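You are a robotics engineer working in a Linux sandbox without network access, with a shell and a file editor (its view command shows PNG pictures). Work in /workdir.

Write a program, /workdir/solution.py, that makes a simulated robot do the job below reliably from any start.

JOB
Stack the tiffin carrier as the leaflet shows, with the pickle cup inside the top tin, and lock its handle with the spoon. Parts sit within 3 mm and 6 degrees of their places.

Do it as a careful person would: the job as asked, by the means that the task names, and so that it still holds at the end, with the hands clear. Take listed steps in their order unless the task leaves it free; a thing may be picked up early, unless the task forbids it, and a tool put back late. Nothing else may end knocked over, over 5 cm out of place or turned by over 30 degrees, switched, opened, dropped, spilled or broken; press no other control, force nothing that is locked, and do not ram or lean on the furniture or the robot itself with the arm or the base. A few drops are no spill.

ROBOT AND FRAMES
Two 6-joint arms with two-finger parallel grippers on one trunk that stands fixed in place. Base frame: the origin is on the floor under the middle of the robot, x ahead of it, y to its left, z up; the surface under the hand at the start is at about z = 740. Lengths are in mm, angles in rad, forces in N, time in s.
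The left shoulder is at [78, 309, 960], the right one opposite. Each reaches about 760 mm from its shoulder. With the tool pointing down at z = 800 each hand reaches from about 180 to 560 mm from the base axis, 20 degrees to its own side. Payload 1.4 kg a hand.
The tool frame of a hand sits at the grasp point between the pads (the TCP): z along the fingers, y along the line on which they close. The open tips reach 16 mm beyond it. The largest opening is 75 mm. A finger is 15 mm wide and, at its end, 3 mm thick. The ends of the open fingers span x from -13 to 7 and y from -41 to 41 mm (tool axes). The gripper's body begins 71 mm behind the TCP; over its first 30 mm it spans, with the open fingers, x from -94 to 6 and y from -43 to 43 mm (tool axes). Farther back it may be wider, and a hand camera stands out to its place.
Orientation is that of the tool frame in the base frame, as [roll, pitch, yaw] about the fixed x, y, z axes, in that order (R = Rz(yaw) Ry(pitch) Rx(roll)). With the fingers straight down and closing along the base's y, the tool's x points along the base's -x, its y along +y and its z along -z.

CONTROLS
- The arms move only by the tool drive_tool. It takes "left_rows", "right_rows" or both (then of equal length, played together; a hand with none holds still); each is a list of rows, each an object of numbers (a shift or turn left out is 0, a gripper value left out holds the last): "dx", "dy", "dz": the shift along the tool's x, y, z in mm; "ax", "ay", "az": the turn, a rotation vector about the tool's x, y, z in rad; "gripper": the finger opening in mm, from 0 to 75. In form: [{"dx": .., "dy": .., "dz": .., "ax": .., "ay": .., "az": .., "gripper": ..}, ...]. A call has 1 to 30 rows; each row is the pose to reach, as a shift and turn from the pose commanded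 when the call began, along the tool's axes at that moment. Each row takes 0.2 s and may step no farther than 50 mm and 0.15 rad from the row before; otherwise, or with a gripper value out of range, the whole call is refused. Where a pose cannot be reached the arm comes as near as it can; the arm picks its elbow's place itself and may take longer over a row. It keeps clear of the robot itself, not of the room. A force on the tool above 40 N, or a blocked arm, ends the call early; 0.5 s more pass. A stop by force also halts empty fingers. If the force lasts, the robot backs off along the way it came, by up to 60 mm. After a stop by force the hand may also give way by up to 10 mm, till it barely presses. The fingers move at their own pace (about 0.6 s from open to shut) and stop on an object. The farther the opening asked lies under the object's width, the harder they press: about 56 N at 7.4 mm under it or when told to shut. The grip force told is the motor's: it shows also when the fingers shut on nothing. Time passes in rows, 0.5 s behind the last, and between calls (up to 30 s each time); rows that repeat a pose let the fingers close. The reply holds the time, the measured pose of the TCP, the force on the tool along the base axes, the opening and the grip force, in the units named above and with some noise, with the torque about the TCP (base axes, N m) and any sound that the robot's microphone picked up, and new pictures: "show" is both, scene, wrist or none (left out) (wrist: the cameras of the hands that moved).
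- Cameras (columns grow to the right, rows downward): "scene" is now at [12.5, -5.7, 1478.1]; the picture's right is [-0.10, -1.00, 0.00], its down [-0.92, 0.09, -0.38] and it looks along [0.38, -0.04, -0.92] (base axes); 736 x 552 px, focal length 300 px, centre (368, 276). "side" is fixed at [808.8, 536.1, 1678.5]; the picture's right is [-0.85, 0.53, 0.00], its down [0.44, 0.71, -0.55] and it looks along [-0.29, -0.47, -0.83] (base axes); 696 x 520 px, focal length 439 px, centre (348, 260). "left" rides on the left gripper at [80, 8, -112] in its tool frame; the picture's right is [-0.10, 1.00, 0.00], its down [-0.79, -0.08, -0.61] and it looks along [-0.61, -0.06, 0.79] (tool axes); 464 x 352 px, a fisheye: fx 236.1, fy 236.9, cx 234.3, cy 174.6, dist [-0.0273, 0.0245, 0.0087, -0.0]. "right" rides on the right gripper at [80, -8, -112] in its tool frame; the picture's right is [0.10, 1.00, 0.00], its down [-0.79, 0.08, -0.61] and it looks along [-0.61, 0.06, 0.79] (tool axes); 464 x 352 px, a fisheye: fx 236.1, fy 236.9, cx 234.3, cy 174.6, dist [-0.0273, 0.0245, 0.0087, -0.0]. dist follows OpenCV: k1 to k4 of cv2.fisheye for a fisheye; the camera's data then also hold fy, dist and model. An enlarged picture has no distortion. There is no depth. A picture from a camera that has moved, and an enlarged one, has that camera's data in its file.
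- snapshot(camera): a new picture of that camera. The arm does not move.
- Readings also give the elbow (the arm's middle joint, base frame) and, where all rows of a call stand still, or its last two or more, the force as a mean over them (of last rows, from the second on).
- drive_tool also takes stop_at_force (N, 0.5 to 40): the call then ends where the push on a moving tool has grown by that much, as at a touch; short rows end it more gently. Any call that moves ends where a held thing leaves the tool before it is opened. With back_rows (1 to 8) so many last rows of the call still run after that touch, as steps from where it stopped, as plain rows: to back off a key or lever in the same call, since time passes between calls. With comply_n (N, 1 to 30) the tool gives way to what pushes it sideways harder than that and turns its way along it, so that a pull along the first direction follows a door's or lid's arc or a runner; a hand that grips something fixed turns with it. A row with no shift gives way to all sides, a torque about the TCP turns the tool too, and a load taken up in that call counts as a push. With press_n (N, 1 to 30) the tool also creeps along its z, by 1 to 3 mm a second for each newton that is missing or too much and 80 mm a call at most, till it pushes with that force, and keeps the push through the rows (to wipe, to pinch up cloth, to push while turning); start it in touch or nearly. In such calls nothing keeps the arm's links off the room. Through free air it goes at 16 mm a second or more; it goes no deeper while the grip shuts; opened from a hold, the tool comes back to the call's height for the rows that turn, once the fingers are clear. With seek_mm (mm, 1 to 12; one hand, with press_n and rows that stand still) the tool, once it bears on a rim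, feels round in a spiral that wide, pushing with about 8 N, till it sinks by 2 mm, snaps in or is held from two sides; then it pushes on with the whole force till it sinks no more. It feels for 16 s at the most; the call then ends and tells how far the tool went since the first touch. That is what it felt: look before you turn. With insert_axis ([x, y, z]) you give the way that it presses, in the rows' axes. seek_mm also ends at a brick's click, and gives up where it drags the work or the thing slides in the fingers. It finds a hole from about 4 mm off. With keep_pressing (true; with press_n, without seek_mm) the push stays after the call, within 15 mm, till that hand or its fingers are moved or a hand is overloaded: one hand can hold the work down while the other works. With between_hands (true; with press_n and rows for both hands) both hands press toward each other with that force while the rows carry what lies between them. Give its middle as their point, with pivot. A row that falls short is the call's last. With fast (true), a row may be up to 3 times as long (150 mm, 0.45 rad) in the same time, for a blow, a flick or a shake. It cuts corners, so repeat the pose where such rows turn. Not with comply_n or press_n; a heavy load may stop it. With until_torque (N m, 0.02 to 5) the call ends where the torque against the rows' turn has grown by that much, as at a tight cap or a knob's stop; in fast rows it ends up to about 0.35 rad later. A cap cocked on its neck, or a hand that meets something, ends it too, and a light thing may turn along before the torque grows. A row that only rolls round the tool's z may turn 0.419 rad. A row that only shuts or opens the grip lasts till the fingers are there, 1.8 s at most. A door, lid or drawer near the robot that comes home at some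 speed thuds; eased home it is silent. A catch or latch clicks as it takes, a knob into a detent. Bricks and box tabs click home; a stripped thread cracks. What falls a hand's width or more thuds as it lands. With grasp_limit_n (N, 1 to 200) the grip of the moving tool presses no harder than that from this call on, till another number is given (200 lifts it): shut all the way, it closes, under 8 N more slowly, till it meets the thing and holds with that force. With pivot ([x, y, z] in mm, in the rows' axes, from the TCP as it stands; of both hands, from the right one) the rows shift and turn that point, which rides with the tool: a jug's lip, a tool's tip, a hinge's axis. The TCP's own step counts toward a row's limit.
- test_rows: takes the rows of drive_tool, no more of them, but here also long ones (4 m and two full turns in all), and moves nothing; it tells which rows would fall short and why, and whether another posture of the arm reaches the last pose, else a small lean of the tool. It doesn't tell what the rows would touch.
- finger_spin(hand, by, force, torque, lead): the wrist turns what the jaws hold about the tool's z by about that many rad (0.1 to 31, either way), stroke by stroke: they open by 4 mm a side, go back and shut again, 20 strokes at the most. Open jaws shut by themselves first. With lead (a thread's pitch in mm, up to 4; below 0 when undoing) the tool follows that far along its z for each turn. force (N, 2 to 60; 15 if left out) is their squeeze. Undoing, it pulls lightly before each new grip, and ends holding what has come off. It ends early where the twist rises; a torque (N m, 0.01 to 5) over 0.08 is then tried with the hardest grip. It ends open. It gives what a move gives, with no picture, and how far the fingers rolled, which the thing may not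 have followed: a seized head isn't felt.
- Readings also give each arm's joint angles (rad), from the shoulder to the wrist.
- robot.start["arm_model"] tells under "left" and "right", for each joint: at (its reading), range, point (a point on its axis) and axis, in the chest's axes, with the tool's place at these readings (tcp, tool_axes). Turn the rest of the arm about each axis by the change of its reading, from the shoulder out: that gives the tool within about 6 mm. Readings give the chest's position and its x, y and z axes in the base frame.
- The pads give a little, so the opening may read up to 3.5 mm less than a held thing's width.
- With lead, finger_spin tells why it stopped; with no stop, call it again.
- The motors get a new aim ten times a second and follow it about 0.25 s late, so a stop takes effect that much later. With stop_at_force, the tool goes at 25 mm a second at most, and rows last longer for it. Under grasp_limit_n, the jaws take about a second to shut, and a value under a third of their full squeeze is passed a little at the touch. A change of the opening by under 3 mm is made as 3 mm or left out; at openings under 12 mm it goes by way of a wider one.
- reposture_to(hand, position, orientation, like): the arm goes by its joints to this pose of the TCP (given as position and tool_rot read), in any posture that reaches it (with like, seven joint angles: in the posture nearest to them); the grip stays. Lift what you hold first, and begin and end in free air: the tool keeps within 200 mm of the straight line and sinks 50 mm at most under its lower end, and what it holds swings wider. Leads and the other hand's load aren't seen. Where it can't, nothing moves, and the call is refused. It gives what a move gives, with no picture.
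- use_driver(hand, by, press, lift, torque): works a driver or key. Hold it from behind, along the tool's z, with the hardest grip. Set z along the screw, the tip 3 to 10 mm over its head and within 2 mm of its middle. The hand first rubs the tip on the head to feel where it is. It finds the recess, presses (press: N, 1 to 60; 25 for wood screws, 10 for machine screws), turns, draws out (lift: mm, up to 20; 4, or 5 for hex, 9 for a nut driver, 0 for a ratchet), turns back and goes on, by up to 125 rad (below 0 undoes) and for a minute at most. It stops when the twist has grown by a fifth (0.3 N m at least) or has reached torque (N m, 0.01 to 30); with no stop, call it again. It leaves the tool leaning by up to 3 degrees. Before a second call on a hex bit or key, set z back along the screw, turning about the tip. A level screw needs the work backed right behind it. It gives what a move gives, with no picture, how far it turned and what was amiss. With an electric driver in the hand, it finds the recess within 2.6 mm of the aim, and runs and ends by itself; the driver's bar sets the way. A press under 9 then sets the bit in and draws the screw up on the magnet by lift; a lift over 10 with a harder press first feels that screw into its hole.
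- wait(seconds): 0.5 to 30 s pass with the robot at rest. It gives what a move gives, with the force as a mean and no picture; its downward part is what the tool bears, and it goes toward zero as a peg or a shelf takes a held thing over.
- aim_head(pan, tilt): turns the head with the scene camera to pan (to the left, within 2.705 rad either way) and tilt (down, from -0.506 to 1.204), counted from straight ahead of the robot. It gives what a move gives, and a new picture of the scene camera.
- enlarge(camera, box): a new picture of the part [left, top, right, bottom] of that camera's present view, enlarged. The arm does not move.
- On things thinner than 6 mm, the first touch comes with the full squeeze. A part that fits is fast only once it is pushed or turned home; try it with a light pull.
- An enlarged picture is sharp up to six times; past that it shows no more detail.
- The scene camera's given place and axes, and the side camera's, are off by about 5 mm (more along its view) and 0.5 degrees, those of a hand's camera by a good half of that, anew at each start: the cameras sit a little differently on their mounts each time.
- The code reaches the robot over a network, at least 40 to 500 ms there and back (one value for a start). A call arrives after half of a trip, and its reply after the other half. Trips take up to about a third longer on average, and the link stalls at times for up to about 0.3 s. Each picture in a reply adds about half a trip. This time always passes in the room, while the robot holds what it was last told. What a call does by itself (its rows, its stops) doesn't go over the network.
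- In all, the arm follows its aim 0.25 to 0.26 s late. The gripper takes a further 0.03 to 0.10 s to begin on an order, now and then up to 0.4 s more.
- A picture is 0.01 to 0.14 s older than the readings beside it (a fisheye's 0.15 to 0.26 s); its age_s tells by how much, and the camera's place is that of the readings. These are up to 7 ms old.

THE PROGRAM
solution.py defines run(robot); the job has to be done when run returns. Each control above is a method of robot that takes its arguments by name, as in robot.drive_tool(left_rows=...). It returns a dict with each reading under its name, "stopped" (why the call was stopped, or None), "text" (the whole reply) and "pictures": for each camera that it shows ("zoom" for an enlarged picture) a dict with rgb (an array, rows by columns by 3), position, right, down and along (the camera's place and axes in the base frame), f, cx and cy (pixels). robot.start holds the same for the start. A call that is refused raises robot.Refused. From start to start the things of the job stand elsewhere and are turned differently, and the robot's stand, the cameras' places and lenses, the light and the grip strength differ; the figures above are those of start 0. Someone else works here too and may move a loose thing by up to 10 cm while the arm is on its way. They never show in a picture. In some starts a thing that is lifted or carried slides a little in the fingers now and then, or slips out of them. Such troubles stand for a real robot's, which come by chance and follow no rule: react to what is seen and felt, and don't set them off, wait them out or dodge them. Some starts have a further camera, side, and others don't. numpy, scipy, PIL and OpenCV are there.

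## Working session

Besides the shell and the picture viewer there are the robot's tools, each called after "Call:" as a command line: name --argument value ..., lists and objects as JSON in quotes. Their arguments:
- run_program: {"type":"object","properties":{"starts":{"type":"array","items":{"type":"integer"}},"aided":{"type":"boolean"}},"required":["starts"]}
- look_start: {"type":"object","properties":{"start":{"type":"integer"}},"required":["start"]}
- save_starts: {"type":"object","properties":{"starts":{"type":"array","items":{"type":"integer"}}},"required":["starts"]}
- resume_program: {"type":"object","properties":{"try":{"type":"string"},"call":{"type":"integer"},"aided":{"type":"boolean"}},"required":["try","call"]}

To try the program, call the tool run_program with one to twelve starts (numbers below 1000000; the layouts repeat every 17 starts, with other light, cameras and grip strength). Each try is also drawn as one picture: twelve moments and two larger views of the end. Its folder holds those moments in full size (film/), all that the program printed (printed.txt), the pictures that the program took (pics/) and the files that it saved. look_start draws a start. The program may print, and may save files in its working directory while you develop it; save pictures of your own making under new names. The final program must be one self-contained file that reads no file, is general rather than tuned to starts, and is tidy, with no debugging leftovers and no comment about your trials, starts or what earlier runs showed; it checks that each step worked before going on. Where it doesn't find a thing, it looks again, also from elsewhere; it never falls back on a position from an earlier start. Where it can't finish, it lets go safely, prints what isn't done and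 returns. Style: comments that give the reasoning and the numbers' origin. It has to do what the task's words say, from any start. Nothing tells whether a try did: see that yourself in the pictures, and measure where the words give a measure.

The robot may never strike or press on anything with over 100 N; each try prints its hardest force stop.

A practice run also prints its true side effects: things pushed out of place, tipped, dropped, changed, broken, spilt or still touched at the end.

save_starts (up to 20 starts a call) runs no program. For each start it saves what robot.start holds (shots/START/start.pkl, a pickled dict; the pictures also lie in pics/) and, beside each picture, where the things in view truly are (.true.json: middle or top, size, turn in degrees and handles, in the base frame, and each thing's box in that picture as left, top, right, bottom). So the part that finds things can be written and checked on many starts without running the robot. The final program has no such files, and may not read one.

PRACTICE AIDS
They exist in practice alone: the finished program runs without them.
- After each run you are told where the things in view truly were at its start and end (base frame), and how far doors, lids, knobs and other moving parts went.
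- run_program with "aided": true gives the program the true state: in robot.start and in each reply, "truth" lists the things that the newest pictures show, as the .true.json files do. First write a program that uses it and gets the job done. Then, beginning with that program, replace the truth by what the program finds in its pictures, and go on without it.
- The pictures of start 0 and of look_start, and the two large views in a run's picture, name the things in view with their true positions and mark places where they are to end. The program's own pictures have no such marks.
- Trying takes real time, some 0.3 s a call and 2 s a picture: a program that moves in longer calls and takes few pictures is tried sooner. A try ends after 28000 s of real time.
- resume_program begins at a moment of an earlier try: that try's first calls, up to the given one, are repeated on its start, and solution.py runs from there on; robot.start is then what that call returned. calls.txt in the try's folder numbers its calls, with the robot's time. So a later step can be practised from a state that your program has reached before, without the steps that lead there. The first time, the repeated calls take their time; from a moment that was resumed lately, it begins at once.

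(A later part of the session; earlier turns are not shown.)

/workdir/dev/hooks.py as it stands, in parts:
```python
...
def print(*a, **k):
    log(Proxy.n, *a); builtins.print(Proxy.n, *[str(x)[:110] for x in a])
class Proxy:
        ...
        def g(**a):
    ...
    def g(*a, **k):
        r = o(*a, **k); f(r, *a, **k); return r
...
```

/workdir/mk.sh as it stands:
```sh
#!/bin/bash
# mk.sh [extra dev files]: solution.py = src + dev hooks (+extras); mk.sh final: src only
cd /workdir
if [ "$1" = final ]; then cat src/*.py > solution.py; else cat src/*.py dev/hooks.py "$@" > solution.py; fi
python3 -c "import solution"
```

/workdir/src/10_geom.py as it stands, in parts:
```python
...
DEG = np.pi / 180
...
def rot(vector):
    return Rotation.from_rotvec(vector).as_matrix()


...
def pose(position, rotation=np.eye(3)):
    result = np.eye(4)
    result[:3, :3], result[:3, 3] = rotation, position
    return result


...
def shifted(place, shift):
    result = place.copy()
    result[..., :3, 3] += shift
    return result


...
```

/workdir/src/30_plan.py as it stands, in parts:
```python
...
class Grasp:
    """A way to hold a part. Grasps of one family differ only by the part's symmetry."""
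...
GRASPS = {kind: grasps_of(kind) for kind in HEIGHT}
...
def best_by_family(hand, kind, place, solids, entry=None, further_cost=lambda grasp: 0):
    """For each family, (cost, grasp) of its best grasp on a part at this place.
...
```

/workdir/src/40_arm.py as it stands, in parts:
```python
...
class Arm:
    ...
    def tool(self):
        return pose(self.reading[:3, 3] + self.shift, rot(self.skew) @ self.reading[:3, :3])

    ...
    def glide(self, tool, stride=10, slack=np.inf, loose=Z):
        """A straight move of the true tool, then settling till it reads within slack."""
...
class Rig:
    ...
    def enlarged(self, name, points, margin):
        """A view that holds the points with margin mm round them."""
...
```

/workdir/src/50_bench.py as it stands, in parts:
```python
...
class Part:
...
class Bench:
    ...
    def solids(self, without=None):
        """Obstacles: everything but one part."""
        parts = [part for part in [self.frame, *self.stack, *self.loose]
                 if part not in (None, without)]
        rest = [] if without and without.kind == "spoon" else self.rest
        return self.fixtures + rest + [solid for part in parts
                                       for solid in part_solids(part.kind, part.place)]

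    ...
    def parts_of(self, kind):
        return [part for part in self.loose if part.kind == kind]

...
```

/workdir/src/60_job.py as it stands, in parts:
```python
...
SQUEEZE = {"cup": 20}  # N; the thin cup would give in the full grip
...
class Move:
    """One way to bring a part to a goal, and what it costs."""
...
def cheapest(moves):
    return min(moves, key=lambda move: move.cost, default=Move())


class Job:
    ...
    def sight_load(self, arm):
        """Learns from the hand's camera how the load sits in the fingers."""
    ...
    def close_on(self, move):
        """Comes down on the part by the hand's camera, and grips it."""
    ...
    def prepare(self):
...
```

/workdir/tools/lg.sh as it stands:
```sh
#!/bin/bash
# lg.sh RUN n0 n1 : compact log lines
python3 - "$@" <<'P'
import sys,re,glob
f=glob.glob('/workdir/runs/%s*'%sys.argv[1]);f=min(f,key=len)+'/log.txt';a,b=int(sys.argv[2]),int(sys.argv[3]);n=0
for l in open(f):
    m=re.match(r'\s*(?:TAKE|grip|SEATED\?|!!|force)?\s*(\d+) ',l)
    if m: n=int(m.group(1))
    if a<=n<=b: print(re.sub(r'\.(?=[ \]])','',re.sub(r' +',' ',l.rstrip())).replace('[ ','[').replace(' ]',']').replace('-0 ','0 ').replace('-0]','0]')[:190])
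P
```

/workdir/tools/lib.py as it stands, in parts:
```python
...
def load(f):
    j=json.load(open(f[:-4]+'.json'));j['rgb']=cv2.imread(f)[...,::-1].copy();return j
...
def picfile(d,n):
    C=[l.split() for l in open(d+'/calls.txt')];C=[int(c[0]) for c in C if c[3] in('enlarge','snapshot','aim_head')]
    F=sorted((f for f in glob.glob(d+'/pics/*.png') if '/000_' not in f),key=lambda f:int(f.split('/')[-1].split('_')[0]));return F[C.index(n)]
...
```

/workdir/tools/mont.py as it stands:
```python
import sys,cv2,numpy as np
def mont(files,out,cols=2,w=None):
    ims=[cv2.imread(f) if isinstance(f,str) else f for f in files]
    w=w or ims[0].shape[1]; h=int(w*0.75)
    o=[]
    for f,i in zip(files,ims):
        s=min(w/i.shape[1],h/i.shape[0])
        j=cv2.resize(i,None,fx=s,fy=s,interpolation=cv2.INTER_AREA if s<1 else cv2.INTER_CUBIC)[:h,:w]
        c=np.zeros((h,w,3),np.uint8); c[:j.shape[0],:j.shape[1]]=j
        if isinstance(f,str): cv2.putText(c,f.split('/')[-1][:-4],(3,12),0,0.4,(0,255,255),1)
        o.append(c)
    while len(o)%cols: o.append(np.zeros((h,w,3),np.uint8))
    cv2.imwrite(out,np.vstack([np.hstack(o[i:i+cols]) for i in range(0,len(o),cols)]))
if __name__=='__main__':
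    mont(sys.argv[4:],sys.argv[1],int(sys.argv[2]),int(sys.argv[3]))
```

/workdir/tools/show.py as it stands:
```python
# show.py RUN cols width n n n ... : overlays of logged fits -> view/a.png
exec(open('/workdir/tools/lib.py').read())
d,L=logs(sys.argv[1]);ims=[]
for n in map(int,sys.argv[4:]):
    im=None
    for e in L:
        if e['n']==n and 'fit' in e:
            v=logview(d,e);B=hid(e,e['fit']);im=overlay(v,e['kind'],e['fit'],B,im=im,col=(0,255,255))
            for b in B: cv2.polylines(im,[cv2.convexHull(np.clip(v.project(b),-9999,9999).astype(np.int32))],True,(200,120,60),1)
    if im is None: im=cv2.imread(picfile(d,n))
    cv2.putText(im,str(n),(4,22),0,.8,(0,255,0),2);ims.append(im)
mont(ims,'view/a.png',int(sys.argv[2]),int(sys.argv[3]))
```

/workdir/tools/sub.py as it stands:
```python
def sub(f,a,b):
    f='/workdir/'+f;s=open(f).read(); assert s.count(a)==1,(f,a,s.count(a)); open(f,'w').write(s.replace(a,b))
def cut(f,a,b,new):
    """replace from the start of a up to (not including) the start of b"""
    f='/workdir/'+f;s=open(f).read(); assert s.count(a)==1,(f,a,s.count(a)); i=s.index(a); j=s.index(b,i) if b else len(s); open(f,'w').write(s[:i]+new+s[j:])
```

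```bash
cd /workdir && cat > exp/e22.py <<'E'
GRASPS['spoon']=[Grasp('spoon',('bowl',0),X*79,7,np.pi,l*DEG,((l-30)/22)**2,0,span=(27,42)) for l in (15,30)]
def tr(tag):
    for t in Proxy.last.get('truth') or []:
        if t['name']=='locking spoon': print(tag,t['centre'],t['yaw'],t['tilt'],t['foot_top_z'])
def _run(robot):
    job=Job(robot);job.prepare();b=job.bench;sp=b.parts_of('spoon')[0]
    F={313:200,261:20,293:8}[min((313,261,293),key=lambda x:abs(x-sp.place[0,3]))]
    mv=cheapest(Move(c+g.cost,sp,h,g,sp.place) for h in job.arms for c,g in best_by_family(h,'spoon',sp.place,b.solids(sp)).values())
    print(mv.hand,mv.cost,F);SQUEEZE['spoon']=F
    arm=job.close_on(mv);print('open',arm.opening)
    job.sight_load(arm);tr('grip')
    T0=arm.tool
    arm.glide(shifted(arm.tool,Z*50));job.sight_load(arm);tr('lift');print(arm.opening)
    robot.wait(seconds=30);job.sight_load(arm);tr('30s')
    for i in range(3): arm.glide(shifted(arm.tool,Z*10),slack=.01)
    job.sight_load(arm);tr('dither');print(arm.opening)
    robot.wait(seconds=30);job.sight_load(arm);tr('30s');print(arm.opening)
    job.rig.enlarged('scene',Part('spoon',arm.tool@arm.load.in_hand).body,10)
    robot.snapshot(camera=arm.hand)
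E
./mk.sh exp/e22.py
```

```text
(no output)
```

Call:
run_program --starts '[0,2,7]' --aided true

```text
start 0: the program ran to its end; ended at 20 s after 26 calls; force stops 0; side effects: none; picture: runs/022_start0/film.png
truly, at the start (base frame, mm): tiffin frame middle [605.0, 5.0, 829.0], turned -32.0 degrees; tiffin tin middle [590.0, 187.0, 764.0], turned -99.0 degrees; tin lid middle [439.0, 205.0, 750.0], turned -80.0 degrees; tiffin tin middle [725.0, -180.0, 764.0], turned -38.0 degrees; tin lid middle [436.0, -238.0, 750.0], turned -95.0 degrees; tiffin tin middle [599.0, 427.0, 764.0], turned 172.0 degrees; tin lid middle [520.0, -423.0, 750.0], turned 80.0 degrees; pickle cup middle [429.0, 440.0, 752.0], turned -163.0 degrees; carrying handle middle [434.0, -26.0, 763.0], turned -111.0 degrees; locking spoon middle [313.0, 73.0, 761.0], turned -101.0 degrees; spoon rest middle [315.0, 78.0, 752.0], turned -101.0 degrees
truly, at the end (base frame, mm): tiffin frame middle [605.0, 5.0, 829.0], turned -32.0 degrees; tiffin tin middle [590.0, 187.0, 764.0], turned -99.0 degrees; tin lid middle [439.0, 205.0, 750.0], turned -80.0 degrees; tiffin tin middle [725.0, -180.0, 764.0], turned -38.0 degrees; tin lid middle [436.0, -238.0, 750.0], turned -95.0 degrees; tiffin tin middle [599.0, 427.0, 764.0], turned 172.0 degrees; tin lid middle [520.0, -423.0, 750.0], turned 80.0 degrees; pickle cup middle [429.0, 440.0, 752.0], turned -163.0 degrees; carrying handle middle [434.0, -26.0, 763.0], turned -111.0 degrees; locking spoon middle [313.0, 73.0, 761.0], turned -101.0 degrees; spoon rest middle [315.0, 78.0, 752.0], turned -101.0 degrees
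24 right 0.012387311057835772 200
Traceback (most recent call last):
  File "solution.py", line 1822, in run
    try: _run(Proxy(robot))
         ~~~~^^^^^^^^^^^^^^
  File "solution.py", line 1835, in _run
    arm=job.close_on(mv);print('open',arm.opening)
  File "solution.py", line 1786, in g
    f(*a, **k); return o(*a, **k)
                       ~^^^^^^^^^
  File "solution.py", line 1572, in close_on
    self.sight_part(arm, part, 36)
    ~~~~~~~~~~~~~~~^^^^^^^^^^^^^^^
  File "solution.py", line 1504, in sight_part
    raise Setback(f"the {part.kind} isn't where it was")
<run_path>.Setback: the spoon isn't where it was

spo@24 cpu 5

start 2: the program ran to its end; ended at 28 s after 26 calls; force stops 0; side effects: none; picture: runs/022_start2/film.png
truly, at the start (base frame, mm): tiffin frame middle [471.0, 187.0, 829.0], turned 94.0 degrees; tiffin tin middle [488.0, 340.0, 764.0], turned -166.0 degrees; tin lid middle [285.0, 404.0, 750.0], turned -176.0 degrees; tiffin tin middle [490.0, -44.0, 764.0], turned 91.0 degrees; tin lid middle [317.0, -123.0, 750.0], turned 77.0 degrees; tiffin tin middle [351.0, 601.0, 764.0], turned -117.0 degrees; tin lid middle [477.0, -307.0, 750.0], turned -63.0 degrees; pickle cup middle [479.0, 509.0, 752.0], turned -89.0 degrees; carrying handle middle [334.0, 115.0, 763.0], turned -89.0 degrees; locking spoon middle [261.0, 136.0, 761.0], turned -90.0 degrees; spoon rest middle [262.0, 141.0, 752.0], turned -90.0 degrees
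truly, at the end (base frame, mm): tiffin frame middle [471.0, 187.0, 829.0], turned 94.0 degrees; tiffin tin middle [488.0, 340.0, 764.0], turned -166.0 degrees; tin lid middle [285.0, 404.0, 750.0], turned -176.0 degrees; tiffin tin middle [490.0, -44.0, 764.0], turned 91.0 degrees; tin lid middle [317.0, -123.0, 750.0], turned 77.0 degrees; tiffin tin middle [351.0, 601.0, 764.0], turned -117.0 degrees; tin lid middle [477.0, -307.0, 750.0], turned -63.0 degrees; pickle cup middle [479.0, 509.0, 752.0], turned -89.0 degrees; carrying handle middle [334.0, 115.0, 763.0], turned -89.0 degrees; locking spoon middle [261.0, 136.0, 761.0], turned -90.0 degrees; spoon rest middle [262.0, 141.0, 752.0], turned -90.0 degrees
24 right 0.02808712964594967 20
Traceback (most recent call last):
  File "solution.py", line 1822, in run
    try: _run(Proxy(robot))
         ~~~~^^^^^^^^^^^^^^
  File "solution.py", line 1835, in _run
    arm=job.close_on(mv);print('open',arm.opening)
  File "solution.py", line 1786, in g
    f(*a, **k); return o(*a, **k)
                       ~^^^^^^^^^
  File "solution.py", line 1572, in close_on
    self.sight_part(arm, part, 36)
    ~~~~~~~~~~~~~~~^^^^^^^^^^^^^^^
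  File "solution.py", line 1504, in sight_part
    raise Setback(f"the {part.kind} isn't where it was")
<run_path>.Setback: the spoon isn't where it was

spo@24 cpu 5

start 7: the program ran to its end; ended at 123 s after 55 calls; force stops 0; side effects: tiffin spoon is still touched; picture: runs/022_start7/film.png
truly, at the start (base frame, mm): tiffin frame middle [567.0, 101.0, 829.0], turned -84.0 degrees; tiffin tin middle [529.0, 279.0, 764.0], turned -52.0 degrees; tin lid middle [334.0, 223.0, 750.0], turned -98.0 degrees; tiffin tin middle [556.0, -68.0, 764.0], turned 23.0 degrees; tin lid middle [313.0, -231.0, 750.0], turned -114.0 degrees; tiffin tin middle [514.0, 496.0, 764.0], turned 77.0 degrees; tin lid middle [554.0, -297.0, 750.0], turned 24.0 degrees; pickle cup middle [311.0, 400.0, 752.0], turned 30.0 degrees; carrying handle middle [413.0, 97.0, 763.0], turned -178.0 degrees; locking spoon middle [293.0, 0.0, 761.0], turned -80.0 degrees; spoon rest middle [293.0, 5.0, 752.0], turned -80.0 degrees
truly, at the end (base frame, mm): tiffin frame middle [567.0, 101.0, 829.0], turned -84.0 degrees; tiffin tin middle [529.0, 279.0, 764.0], turned -52.0 degrees; tin lid middle [334.0, 223.0, 750.0], turned -98.0 degrees; tiffin tin middle [556.0, -68.0, 764.0], turned 23.0 degrees; tin lid middle [313.0, -231.0, 750.0], turned -114.0 degrees; tiffin tin middle [514.0, 496.0, 764.0], turned 77.0 degrees; tin lid middle [554.0, -297.0, 750.0], turned 24.0 degrees; pickle cup middle [311.0, 400.0, 752.0], turned 30.0 degrees; carrying handle middle [413.0, 97.0, 763.0], turned -178.0 degrees; locking spoon middle [301.0, -12.0, 800.0], turned -87.0 degrees; spoon rest middle [299.0, 7.0, 752.0], turned -87.0 degrees
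20 right 0.013582244815602777 8
33 open 26.6
34 grip [293.0, 0.0, 761.0] -80.0 15 [754.0, 768.0]
36 lift [299.0, -6.0, 783.0] -84.0 25 [742.0, 824.0]
36 26.6
38 30s [300.0, -5.0, 784.0] -85.0 26 [741.0, 826.0]
51 dither [301.0, -12.0, 801.0] -87.0 35 [743.0, 858.0]
51 26.6
53 30s [301.0, -12.0, 800.0] -87.0 34 [743.0, 858.0]
53 26.6
spo@20 cpu 5
```

```bash
cd /workdir && tools/lg.sh 022_start7 20 40; tools/lg.sh 022_start0 25 26| head -1; tools/lg.sh 022_start2 25 26 | head -1; python3 tools/show.py 022_start7 4 460 22 28 32 34 && cp view/a.png view/b.png; python3 tools/show.py 022_start0 1 460 26; cp view/a.png view/c.png; python3 tools/show.py 022_start2 1 460 26; cp view/a.png view/d.png;python3 tools/show.py 022_start7 2 460 36 53; python3 -c "
import cv2,numpy as np
r=lambda n:cv2.imread('view/%s.png'%n)
cv2.imwrite('view/a.png',np.vstack([r('b'),np.hstack([r('c'),r('d'),r('a')])]))"
```

```text
 20 examine spoon 0.72/0.72 [287.1 -3.6 768.4] t0.1 y-81 d[-3.9 3.4 8.4] r[0 -0.1 -0.5] F[2 -1 1] T 293 0 761 y-80 t15
20 right 0.013582244815602777 8
TAKE 20 t=8 spoon right [296.1 -1.2 761] -> [296.1 -1.2 761] lean 30 cost 0.0 ['bowl' '0']
 22 sight_part spoon 0.87/0.87 [291.5 -0.6 763.2] t12.7 y-81 d[-4.6 0.6 2.2] r[1.8 -12.5 -0.1] F[-1 0 0] T 293 0 761 y-80 t15
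 24 sight_part spoon 0.92/0.92 [302.7 -0.1 754] t0.5 y-81 d[6.7 1.1 -7] r[0.1 -0.4 -0.1] F[2 1 0] T 293 0 761 y-80 t15
 26 sight_part spoon 0.90/0.90 [299 -1.8 762.1] t0.0 y-81 d[2.9 -0.6 1.1] r[0 0 -0.3] F[-1 -1 2] T 293 0 761 y-80 t15
 30 sight_part spoon 0.89/0.89 [301.8 0.2 760.8] t0.3 y-82 d[5.8 1.4 -0.2] r[-0.3 -0.1 -1.5] F[0 1 -1] T 294 0 761 y-82 t15
 32 sight_part spoon 0.89/0.89 [294.9 -0.4 761.9] t0.1 y-80 d[-1.2 0.7 0.9] r[0.1 -0.1 0.1] F[-1 -1 1] T 294 0 761 y-82 t15
 grip 33 0 -> 26.6 shift [6.9 -0.9 -0.5] skew [-1.8 13.1 1.9] sag [1.1 -2.8 0.3 -0.8 -0.4 1.4] F [-1.9 -1.5 0.6]
33 open 26.6
 34 sight_load spoon 0.86/0.71 [295.8 -2.2 761.7] t0.5 y-78 d[-2.9 -1.5 -0.1] r[0.5 0 2.3] F[-2 -2 1] T 293 0 761 y-80 t15
 in hand off [0.9 3.1 -0.4] [-1.1 -0.5 -2]
34 grip [293.0, 0.0, 761.0] -80.0 15 [754.0, 768.0]
 36 sight_load spoon 0.18/0.16 [298.1 -11.6 796.2] t1.5 y-84 d[4.2 -8.1 -14.7] r[-1.4 1.1 -6.2] F[0 0 -2] T 299 -6 783 y-84 t25
 in hand off [0.9 3.1 -0.4] [-1.1 -0.5 -2]
36 lift [299.0, -6.0, 783.0] -84.0 25 [742.0, 824.0]
36 26.6
 38 sight_load spoon 0.19/0.17 [301.4 -26.9 801.9] t3.1 y-83 d[7.5 -23.4 -9] r[-3.4 0.5 -5.1] F[0 0 -2] T 300 -5 784 y-85 t26
 in hand off [0.9 3.1 -0.4] [-1.1 -0.5 -2]
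38 30s [300.0, -5.0, 784.0] -85.0 26 [741.0, 826.0]
 26 sight_part spoon 0.79/0.79 [312.2 83.9 776.1] t14.0 y-104 d[-7.7 5.8 15.1] r[0 -14 -4.4] F[-1 -1 2] T 313 73 761 y-101 t15
 26 sight_part spoon 0.84/0.84 [258.6 145.5 770.4] t15.8 y-89 d[-0.1 17 9.4] r[1.4 -15.8 1.8] F[0 0 0] T 261 136 761 y-90 t15Traceback (most recent call last):
  File "/workdir/tools/show.py", line 10, in <module>
    if im is None: im=cv2.imread(picfile(d,n))
                                 ~~~~~~~^^^^^
  File "<string>", line 66, in picfile
ValueError: 28 is not in list
Traceback (most recent call last):
  File "<string>", line 4, in <module>
    cv2.imwrite('view/a.png',np.vstack([r('b'),np.hstack([r('c'),r('d'),r('a')])]))
                             ~~~~~~~~~^^^^^^^^^^^^^^^^^^^^^^^^^^^^^^^^^^^^^^^^^^^^
ValueError: all the input array dimensions except for the concatenation axis must match exactly, but along dimension 1, the array at index 0 has size 1800 and the array at index 1 has size 1840
```

View /workdir/view/a.png

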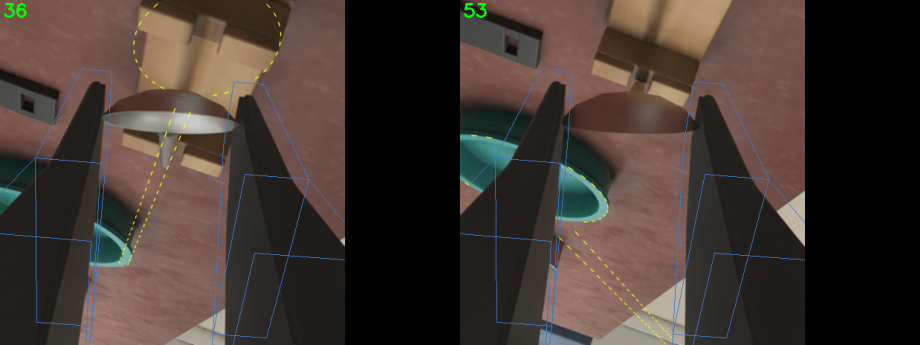

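```bash
cd /workdir && python3 tools/show.py 022_start7 4 464 22 24 32 34; python3 -c "
import cv2,numpy as np
exec(open('tools/lib.py').read())
d='runs/022_start7';cv2.imwrite('view/a.png',np.hstack([cv2.imread(picfile(d,n)) for n in (22,24,32)]+[cv2.imread(picfile('runs/022_start2',26))]))"
```

```text
(no output)
```

View /workdir/view/a.png

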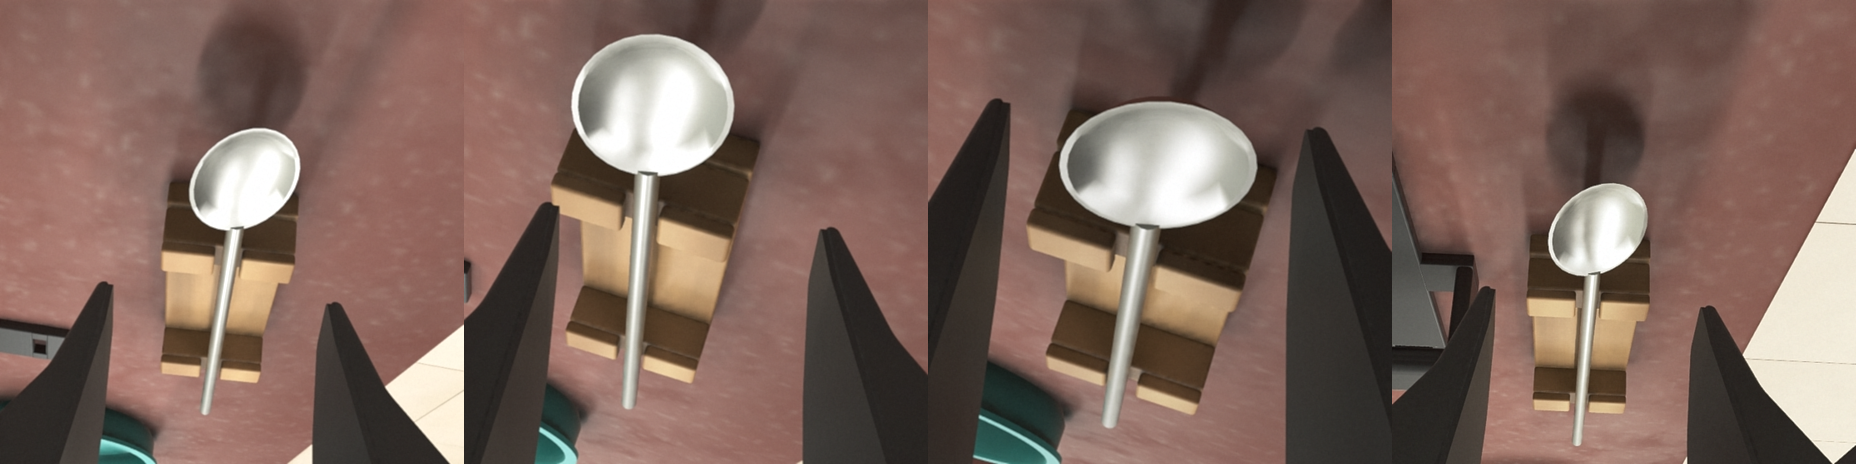

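```bash
cd /workdir && python3 - <<'E'
exec(open('/workdir/tools/sub.py').read())
sub('exp/e22.py',"F={313:200,261:20,293:8}","sp.place=sp.place@pose(0*X,rot(X*15*DEG));F={313:200,261:30,293:8}")
E
./mk.sh exp/e22.py
```

```text
(no output)
```

Call:
run_program --starts '[0,2]' --aided true

```text
start 0: the program ran to its end; ended at 124 s after 55 calls; force stops 0; side effects: tiffin spoon is still touched; picture: runs/023_start0/film.png
truly, at the start (base frame, mm): tiffin frame middle [605.0, 5.0, 829.0], turned -32.0 degrees; tiffin tin middle [590.0, 187.0, 764.0], turned -99.0 degrees; tin lid middle [439.0, 205.0, 750.0], turned -80.0 degrees; tiffin tin middle [725.0, -180.0, 764.0], turned -38.0 degrees; tin lid middle [436.0, -238.0, 750.0], turned -95.0 degrees; tiffin tin middle [599.0, 427.0, 764.0], turned 172.0 degrees; tin lid middle [520.0, -423.0, 750.0], turned 80.0 degrees; pickle cup middle [429.0, 440.0, 752.0], turned -163.0 degrees; carrying handle middle [434.0, -26.0, 763.0], turned -111.0 degrees; locking spoon middle [313.0, 73.0, 761.0], turned -101.0 degrees; spoon rest middle [315.0, 78.0, 752.0], turned -101.0 degrees
truly, at the end (base frame, mm): tiffin frame middle [605.0, 5.0, 829.0], turned -32.0 degrees; tiffin tin middle [590.0, 187.0, 764.0], turned -99.0 degrees; tin lid middle [439.0, 205.0, 750.0], turned -80.0 degrees; tiffin tin middle [725.0, -180.0, 764.0], turned -38.0 degrees; tin lid middle [436.0, -238.0, 750.0], turned -95.0 degrees; tiffin tin middle [599.0, 427.0, 764.0], turned 172.0 degrees; tin lid middle [520.0, -423.0, 750.0], turned 80.0 degrees; pickle cup middle [429.0, 440.0, 752.0], turned -163.0 degrees; carrying handle middle [434.0, -26.0, 763.0], turned -111.0 degrees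; locking spoon middle [313.0, 71.0, 834.0], turned -102.0 degrees; spoon rest middle [315.0, 78.0, 752.0], turned -101.0 degrees
24 right 0.03707024248744327 200
33 open 25.8
34 grip [313.0, 73.0, 761.0] -101.0 15 [754.0, 769.0]
36 lift [312.0, 71.0, 808.0] -101.0 14 [800.0, 816.0]
36 25.8
38 30s [314.0, 72.0, 809.0] -101.0 15 [801.0, 818.0]
51 dither [312.0, 71.0, 835.0] -101.0 15 [824.0, 846.0]
51 25.8
53 30s [313.0, 71.0, 834.0] -102.0 15 [822.0, 847.0]
53 25.8
spo@24 cpu 6

start 2: the program ran to its end; ended at 139 s after 55 calls; force stops 0; side effects: tiffin spoon is still touched; picture: runs/023_start2/film.png
truly, at the start (base frame, mm): tiffin frame middle [471.0, 187.0, 829.0], turned 94.0 degrees; tiffin tin middle [488.0, 340.0, 764.0], turned -166.0 degrees; tin lid middle [285.0, 404.0, 750.0], turned -176.0 degrees; tiffin tin middle [490.0, -44.0, 764.0], turned 91.0 degrees; tin lid middle [317.0, -123.0, 750.0], turned 77.0 degrees; tiffin tin middle [351.0, 601.0, 764.0], turned -117.0 degrees; tin lid middle [477.0, -307.0, 750.0], turned -63.0 degrees; pickle cup middle [479.0, 509.0, 752.0], turned -89.0 degrees; carrying handle middle [334.0, 115.0, 763.0], turned -89.0 degrees; locking spoon middle [261.0, 136.0, 761.0], turned -90.0 degrees; spoon rest middle [262.0, 141.0, 752.0], turned -90.0 degrees
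truly, at the end (base frame, mm): tiffin frame middle [471.0, 187.0, 829.0], turned 94.0 degrees; tiffin tin middle [488.0, 340.0, 764.0], turned -166.0 degrees; tin lid middle [285.0, 404.0, 750.0], turned -176.0 degrees; tiffin tin middle [490.0, -44.0, 764.0], turned 91.0 degrees; tin lid middle [317.0, -123.0, 750.0], turned 77.0 degrees; tiffin tin middle [351.0, 601.0, 764.0], turned -117.0 degrees; tin lid middle [477.0, -307.0, 750.0], turned -63.0 degrees; pickle cup middle [479.0, 509.0, 752.0], turned -89.0 degrees; carrying handle middle [334.0, 115.0, 763.0], turned -89.0 degrees; locking spoon middle [268.0, 135.0, 825.0], turned -93.0 degrees; spoon rest middle [261.0, 141.0, 752.0], turned -90.0 degrees
24 right 0.0804589777156347 30
33 open 26.3
34 grip [262.0, 136.0, 761.0] -90.0 15 [754.0, 768.0]
36 lift [261.0, 135.0, 808.0] -90.0 14 [800.0, 816.0]
36 26.3
38 30s [263.0, 136.0, 806.0] -91.0 15 [792.0, 820.0]
51 dither [266.0, 136.0, 829.0] -92.0 16 [809.0, 849.0]
51 26.3
53 30s [268.0, 135.0, 825.0] -93.0 18 [799.0, 851.0]
53 26.3
spo@24 cpu 6
```

```bash
cd /workdir
nproc; (for i in $(seq 0 16); do echo $i; done) | xargs -P 8 -n 1 python3 tools/t_plan.py 2>&1 | sort -n
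```

```text
2
                                         ~~~~~~~~~~~^^^^^^^
                                         ~~~~~~~~~~~^^^^^^^
                                         ~~~~~~~~~~~^^^^^^^
                                         ~~~~~~~~~~~^^^^^^^
                                         ~~~~~~~~~~~^^^^^^^
                                         ~~~~~~~~~~~^^^^^^^
                                         ~~~~~~~~~~~^^^^^^^
                                         ~~~~~~~~~~~^^^^^^^
                                         ~~~~~~~~~~~^^^^^^^
                                         ~~~~~~~~~~~^^^^^^^
                                         ~~~~~~~~~~~^^^^^^^
                                         ~~~~~~~~~~~^^^^^^^
                                         ~~~~~~~~~~~^^^^^^^
                                         ~~~~~~~~~~~^^^^^^^
                                         ~~~~~~~~~~~^^^^^^^
                                         ~~~~~~~~~~~^^^^^^^
                                         ~~~~~~~~~~~^^^^^^^
                                ~~~~~~~~~~~~~~~~~~^^
                                ~~~~~~~~~~~~~~~~~~^^
                                ~~~~~~~~~~~~~~~~~~^^
                                ~~~~~~~~~~~~~~~~~~^^
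                                ~~~~~~~~~~~~~~~~~~^^
                                ~~~~~~~~~~~~~~~~~~^^
                                ~~~~~~~~~~~~~~~~~~^^
                                ~~~~~~~~~~~~~~~~~~^^
                                ~~~~~~~~~~~~~~~~~~^^
                                ~~~~~~~~~~~~~~~~~~^^
                                ~~~~~~~~~~~~~~~~~~^^
                                ~~~~~~~~~~~~~~~~~~^^
                                ~~~~~~~~~~~~~~~~~~^^
                                ~~~~~~~~~~~~~~~~~~^^
                                ~~~~~~~~~~~~~~~~~~^^
                                ~~~~~~~~~~~~~~~~~~^^
                                ~~~~~~~~~~~~~~~~~~^^
                              ~~~~~~~~~~~~~~~~^^^^^^^^^^^^^^^^^^^^^^^^^^
                              ~~~~~~~~~~~~~~~~^^^^^^^^^^^^^^^^^^^^^^^^^^
                              ~~~~~~~~~~~~~~~~^^^^^^^^^^^^^^^^^^^^^^^^^^
                  ^^^^^^^^^^
                  ^^^^^^^^^^
                  ^^^^^^^^^^
                  ^^^^^^^^^^
                  ^^^^^^^^^^
                  ^^^^^^^^^^
                  ^^^^^^^^^^
                  ^^^^^^^^^^
                  ^^^^^^^^^^
                  ^^^^^^^^^^
                  ^^^^^^^^^^
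                  ^^^^^^^^^^
                  ^^^^^^^^^^
                  ^^^^^^^^^^
                  ^^^^^^^^^^
                  ^^^^^^^^^^
                  ^^^^^^^^^^
             ~~~~~~~~~~~~~~~^^^^^^^^^^^^^^^^^^^^^^^^^^^^^
             ~~~~~~~~~~~~~~~^^^^^^^^^^^^^^^^^^^^^^^^^^^^^
             ~~~~~~~~~~~~~~~^^^^^^^^^^^^^^^^^^^^^^^^^^^^^
             ~~~~~~~~~~~~~~~^^^^^^^^^^^^^^^^^^^^^^^^^^^^^
             ~~~~~~~~~~~~~~~^^^^^^^^^^^^^^^^^^^^^^^^^^^^^
             ~~~~~~~~~~~~~~~^^^^^^^^^^^^^^^^^^^^^^^^^^^^^
             ~~~~~~~~~~~~~~~^^^^^^^^^^^^^^^^^^^^^^^^^^^^^
             ~~~~~~~~~~~~~~~^^^^^^^^^^^^^^^^^^^^^^^^^^^^^
             ~~~~~~~~~~~~~~~^^^^^^^^^^^^^^^^^^^^^^^^^^^^^
             ~~~~~~~~~~~~~~~^^^^^^^^^^^^^^^^^^^^^^^^^^^^^
             ~~~~~~~~~~~~~~~^^^^^^^^^^^^^^^^^^^^^^^^^^^^^
             ~~~~~~~~~~~~~~~^^^^^^^^^^^^^^^^^^^^^^^^^^^^^
             ~~~~~~~~~~~~~~~^^^^^^^^^^^^^^^^^^^^^^^^^^^^^
             ~~~~~~~~~~~~~~~^^^^^^^^^^^^^^^^^^^^^^^^^^^^^
    direct = self.direct_move(part, goal, arrivals, solids)
    direct = self.direct_move(part, goal, arrivals, solids)
    direct = self.direct_move(part, goal, arrivals, solids)
    if not bench.layers and not self.set_out_frame():
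    if not bench.layers and not self.set_out_frame():
    if not bench.layers and not self.set_out_frame():
    if not bench.layers and not self.set_out_frame():
    if not bench.layers and not self.set_out_frame():
    if not bench.layers and not self.set_out_frame():
    if not bench.layers and not self.set_out_frame():
    if not bench.layers and not self.set_out_frame():
    if not bench.layers and not self.set_out_frame():
    if not bench.layers and not self.set_out_frame():
    if not bench.layers and not self.set_out_frame():
    if not bench.layers and not self.set_out_frame():
    if not bench.layers and not self.set_out_frame():
    if not bench.layers and not self.set_out_frame():
    if not bench.layers and not self.set_out_frame():
    if not bench.layers and not self.set_out_frame():
    if not bench.layers and not self.set_out_frame():
    more += 1.5 * self.tried.count((part.kind, hand, family))
    more += 1.5 * self.tried.count((part.kind, hand, family))
    more += 1.5 * self.tried.count((part.kind, hand, family))
    more += 1.5 * self.tried.count((part.kind, hand, family))
    more += 1.5 * self.tried.count((part.kind, hand, family))
    more += 1.5 * self.tried.count((part.kind, hand, family))
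    more += 1.5 * self.tried.count((part.kind, hand, family))
    more += 1.5 * self.tried.count((part.kind, hand, family))
    more += 1.5 * self.tried.count((part.kind, hand, family))
    more += 1.5 * self.tried.count((part.kind, hand, family))
    more += 1.5 * self.tried.count((part.kind, hand, family))
    more += 1.5 * self.tried.count((part.kind, hand, family))
    more += 1.5 * self.tried.count((part.kind, hand, family))
    more += 1.5 * self.tried.count((part.kind, hand, family))
    more += 1.5 * self.tried.count((part.kind, hand, family))
    more += 1.5 * self.tried.count((part.kind, hand, family))
    more += 1.5 * self.tried.count((part.kind, hand, family))
    move = cheapest(moves or [self.move_toward(frame, site, ON_TO_TABLE)])
    move = cheapest(moves or [self.move_toward(frame, site, ON_TO_TABLE)])
    move = cheapest(moves or [self.move_toward(frame, site, ON_TO_TABLE)])
    move = self.direct_move(part, goal, arrivals, solids)
    move = self.direct_move(part, goal, arrivals, solids)
    move = self.direct_move(part, goal, arrivals, solids)
    move = self.direct_move(part, goal, arrivals, solids)
    move = self.direct_move(part, goal, arrivals, solids)
    move = self.direct_move(part, goal, arrivals, solids)
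    move = self.direct_move(part, goal, arrivals, solids)
    move = self.direct_move(part, goal, arrivals, solids)
    move = self.direct_move(part, goal, arrivals, solids)
    move = self.direct_move(part, goal, arrivals, solids)
    move = self.direct_move(part, goal, arrivals, solids)
    move = self.direct_move(part, goal, arrivals, solids)
    move = self.direct_move(part, goal, arrivals, solids)
    move = self.direct_move(part, goal, arrivals, solids)
    moves = [self.move_aside(part, site, lambda place: 0) for part in self.blockers(site)]
    moves = [self.move_aside(part, site, lambda place: 0) for part in self.blockers(site)]
    moves = [self.move_aside(part, site, lambda place: 0) for part in self.blockers(site)]
    moves = [self.move_aside(part, site, lambda place: 0) for part in self.blockers(site)]
    moves = [self.move_aside(part, site, lambda place: 0) for part in self.blockers(site)]
    moves = [self.move_aside(part, site, lambda place: 0) for part in self.blockers(site)]
    moves = [self.move_aside(part, site, lambda place: 0) for part in self.blockers(site)]
    moves = [self.move_aside(part, site, lambda place: 0) for part in self.blockers(site)]
    moves = [self.move_aside(part, site, lambda place: 0) for part in self.blockers(site)]
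    moves = [self.move_aside(part, site, lambda place: 0) for part in self.blockers(site)]
    moves = [self.move_aside(part, site, lambda place: 0) for part in self.blockers(site)]
    moves = [self.move_aside(part, site, lambda place: 0) for part in self.blockers(site)]
    moves = [self.move_aside(part, site, lambda place: 0) for part in self.blockers(site)]
    moves = [self.move_aside(part, site, lambda place: 0) for part in self.blockers(site)]
    while len(b.layers)<8 and len(o)<20: j.add_layer(False)
    while len(b.layers)<8 and len(o)<20: j.add_layer(False)
    while len(b.layers)<8 and len(o)<20: j.add_layer(False)
    while len(b.layers)<8 and len(o)<20: j.add_layer(False)
    while len(b.layers)<8 and len(o)<20: j.add_layer(False)
    while len(b.layers)<8 and len(o)<20: j.add_layer(False)
    while len(b.layers)<8 and len(o)<20: j.add_layer(False)
    while len(b.layers)<8 and len(o)<20: j.add_layer(False)
    while len(b.layers)<8 and len(o)<20: j.add_layer(False)
    while len(b.layers)<8 and len(o)<20: j.add_layer(False)
    while len(b.layers)<8 and len(o)<20: j.add_layer(False)
    while len(b.layers)<8 and len(o)<20: j.add_layer(False)
    while len(b.layers)<8 and len(o)<20: j.add_layer(False)
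    while len(b.layers)<8 and len(o)<20: j.add_layer(False)
    while len(b.layers)<8 and len(o)<20: j.add_layer(False)
    while len(b.layers)<8 and len(o)<20: j.add_layer(False)
    while len(b.layers)<8 and len(o)<20: j.add_layer(False)
  File "/workdir/tools/t_plan.py", line 39, in <module>
  File "/workdir/tools/t_plan.py", line 39, in <module>
  File "/workdir/tools/t_plan.py", line 39, in <module>
  File "/workdir/tools/t_plan.py", line 39, in <module>
  File "/workdir/tools/t_plan.py", line 39, in <module>
  File "/workdir/tools/t_plan.py", line 39, in <module>
  File "/workdir/tools/t_plan.py", line 39, in <module>
  File "/workdir/tools/t_plan.py", line 39, in <module>
  File "/workdir/tools/t_plan.py", line 39, in <module>
  File "/workdir/tools/t_plan.py", line 39, in <module>
  File "/workdir/tools/t_plan.py", line 39, in <module>
  File "/workdir/tools/t_plan.py", line 39, in <module>
  File "/workdir/tools/t_plan.py", line 39, in <module>
  File "/workdir/tools/t_plan.py", line 39, in <module>
  File "/workdir/tools/t_plan.py", line 39, in <module>
  File "/workdir/tools/t_plan.py", line 39, in <module>
  File "/workdir/tools/t_plan.py", line 39, in <module>
  File "src/60_job.py", line 104, in move_toward
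  File "src/60_job.py", line 104, in move_toward
  File "src/60_job.py", line 104, in move_toward
  File "src/60_job.py", line 295, in set_out_frame
  File "src/60_job.py", line 295, in set_out_frame
  File "src/60_job.py", line 295, in set_out_frame
  File "src/60_job.py", line 295, in set_out_frame
  File "src/60_job.py", line 295, in set_out_frame
  File "src/60_job.py", line 295, in set_out_frame
  File "src/60_job.py", line 295, in set_out_frame
  File "src/60_job.py", line 295, in set_out_frame
  File "src/60_job.py", line 295, in set_out_frame
  File "src/60_job.py", line 295, in set_out_frame
  File "src/60_job.py", line 295, in set_out_frame
  File "src/60_job.py", line 295, in set_out_frame
  File "src/60_job.py", line 295, in set_out_frame
  File "src/60_job.py", line 295, in set_out_frame
  File "src/60_job.py", line 296, in set_out_frame
  File "src/60_job.py", line 296, in set_out_frame
  File "src/60_job.py", line 296, in set_out_frame
  File "src/60_job.py", line 318, in add_layer
  File "src/60_job.py", line 318, in add_layer
  File "src/60_job.py", line 318, in add_layer
  File "src/60_job.py", line 318, in add_layer
  File "src/60_job.py", line 318, in add_layer
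  File "src/60_job.py", line 318, in add_layer
  File "src/60_job.py", line 318, in add_layer
  File "src/60_job.py", line 318, in add_layer
  File "src/60_job.py", line 318, in add_layer
  File "src/60_job.py", line 318, in add_layer
  File "src/60_job.py", line 318, in add_layer
  File "src/60_job.py", line 318, in add_layer
  File "src/60_job.py", line 318, in add_layer
  File "src/60_job.py", line 318, in add_layer
  File "src/60_job.py", line 318, in add_layer
  File "src/60_job.py", line 318, in add_layer
  File "src/60_job.py", line 318, in add_layer
  File "src/60_job.py", line 70, in direct_move
  File "src/60_job.py", line 70, in direct_move
  File "src/60_job.py", line 70, in direct_move
  File "src/60_job.py", line 70, in direct_move
  File "src/60_job.py", line 70, in direct_move
  File "src/60_job.py", line 70, in direct_move
  File "src/60_job.py", line 70, in direct_move
  File "src/60_job.py", line 70, in direct_move
  File "src/60_job.py", line 70, in direct_move
  File "src/60_job.py", line 70, in direct_move
  File "src/60_job.py", line 70, in direct_move
  File "src/60_job.py", line 70, in direct_move
  File "src/60_job.py", line 70, in direct_move
  File "src/60_job.py", line 70, in direct_move
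  File "src/60_job.py", line 70, in direct_move
  File "src/60_job.py", line 70, in direct_move
  File "src/60_job.py", line 70, in direct_move
  File "src/60_job.py", line 94, in move_aside
  File "src/60_job.py", line 94, in move_aside
  File "src/60_job.py", line 94, in move_aside
  File "src/60_job.py", line 94, in move_aside
  File "src/60_job.py", line 94, in move_aside
  File "src/60_job.py", line 94, in move_aside
  File "src/60_job.py", line 94, in move_aside
  File "src/60_job.py", line 94, in move_aside
  File "src/60_job.py", line 94, in move_aside
  File "src/60_job.py", line 94, in move_aside
  File "src/60_job.py", line 94, in move_aside
  File "src/60_job.py", line 94, in move_aside
  File "src/60_job.py", line 94, in move_aside
  File "src/60_job.py", line 94, in move_aside
AttributeError: 'Job' object has no attribute 'tried'
AttributeError: 'Job' object has no attribute 'tried'
AttributeError: 'Job' object has no attribute 'tried'
AttributeError: 'Job' object has no attribute 'tried'
AttributeError: 'Job' object has no attribute 'tried'
AttributeError: 'Job' object has no attribute 'tried'
AttributeError: 'Job' object has no attribute 'tried'
AttributeError: 'Job' object has no attribute 'tried'
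AttributeError: 'Job' object has no attribute 'tried'
AttributeError: 'Job' object has no attribute 'tried'
AttributeError: 'Job' object has no attribute 'tried'
AttributeError: 'Job' object has no attribute 'tried'
AttributeError: 'Job' object has no attribute 'tried'
AttributeError: 'Job' object has no attribute 'tried'
AttributeError: 'Job' object has no attribute 'tried'
AttributeError: 'Job' object has no attribute 'tried'
AttributeError: 'Job' object has no attribute 'tried'
Traceback (most recent call last):
Traceback (most recent call last):
Traceback (most recent call last):
Traceback (most recent call last):
Traceback (most recent call last):
Traceback (most recent call last):
Traceback (most recent call last):
Traceback (most recent call last):
Traceback (most recent call last):
Traceback (most recent call last):
Traceback (most recent call last):
Traceback (most recent call last):
Traceback (most recent call last):
Traceback (most recent call last):
Traceback (most recent call last):
Traceback (most recent call last):
Traceback (most recent call last):
```

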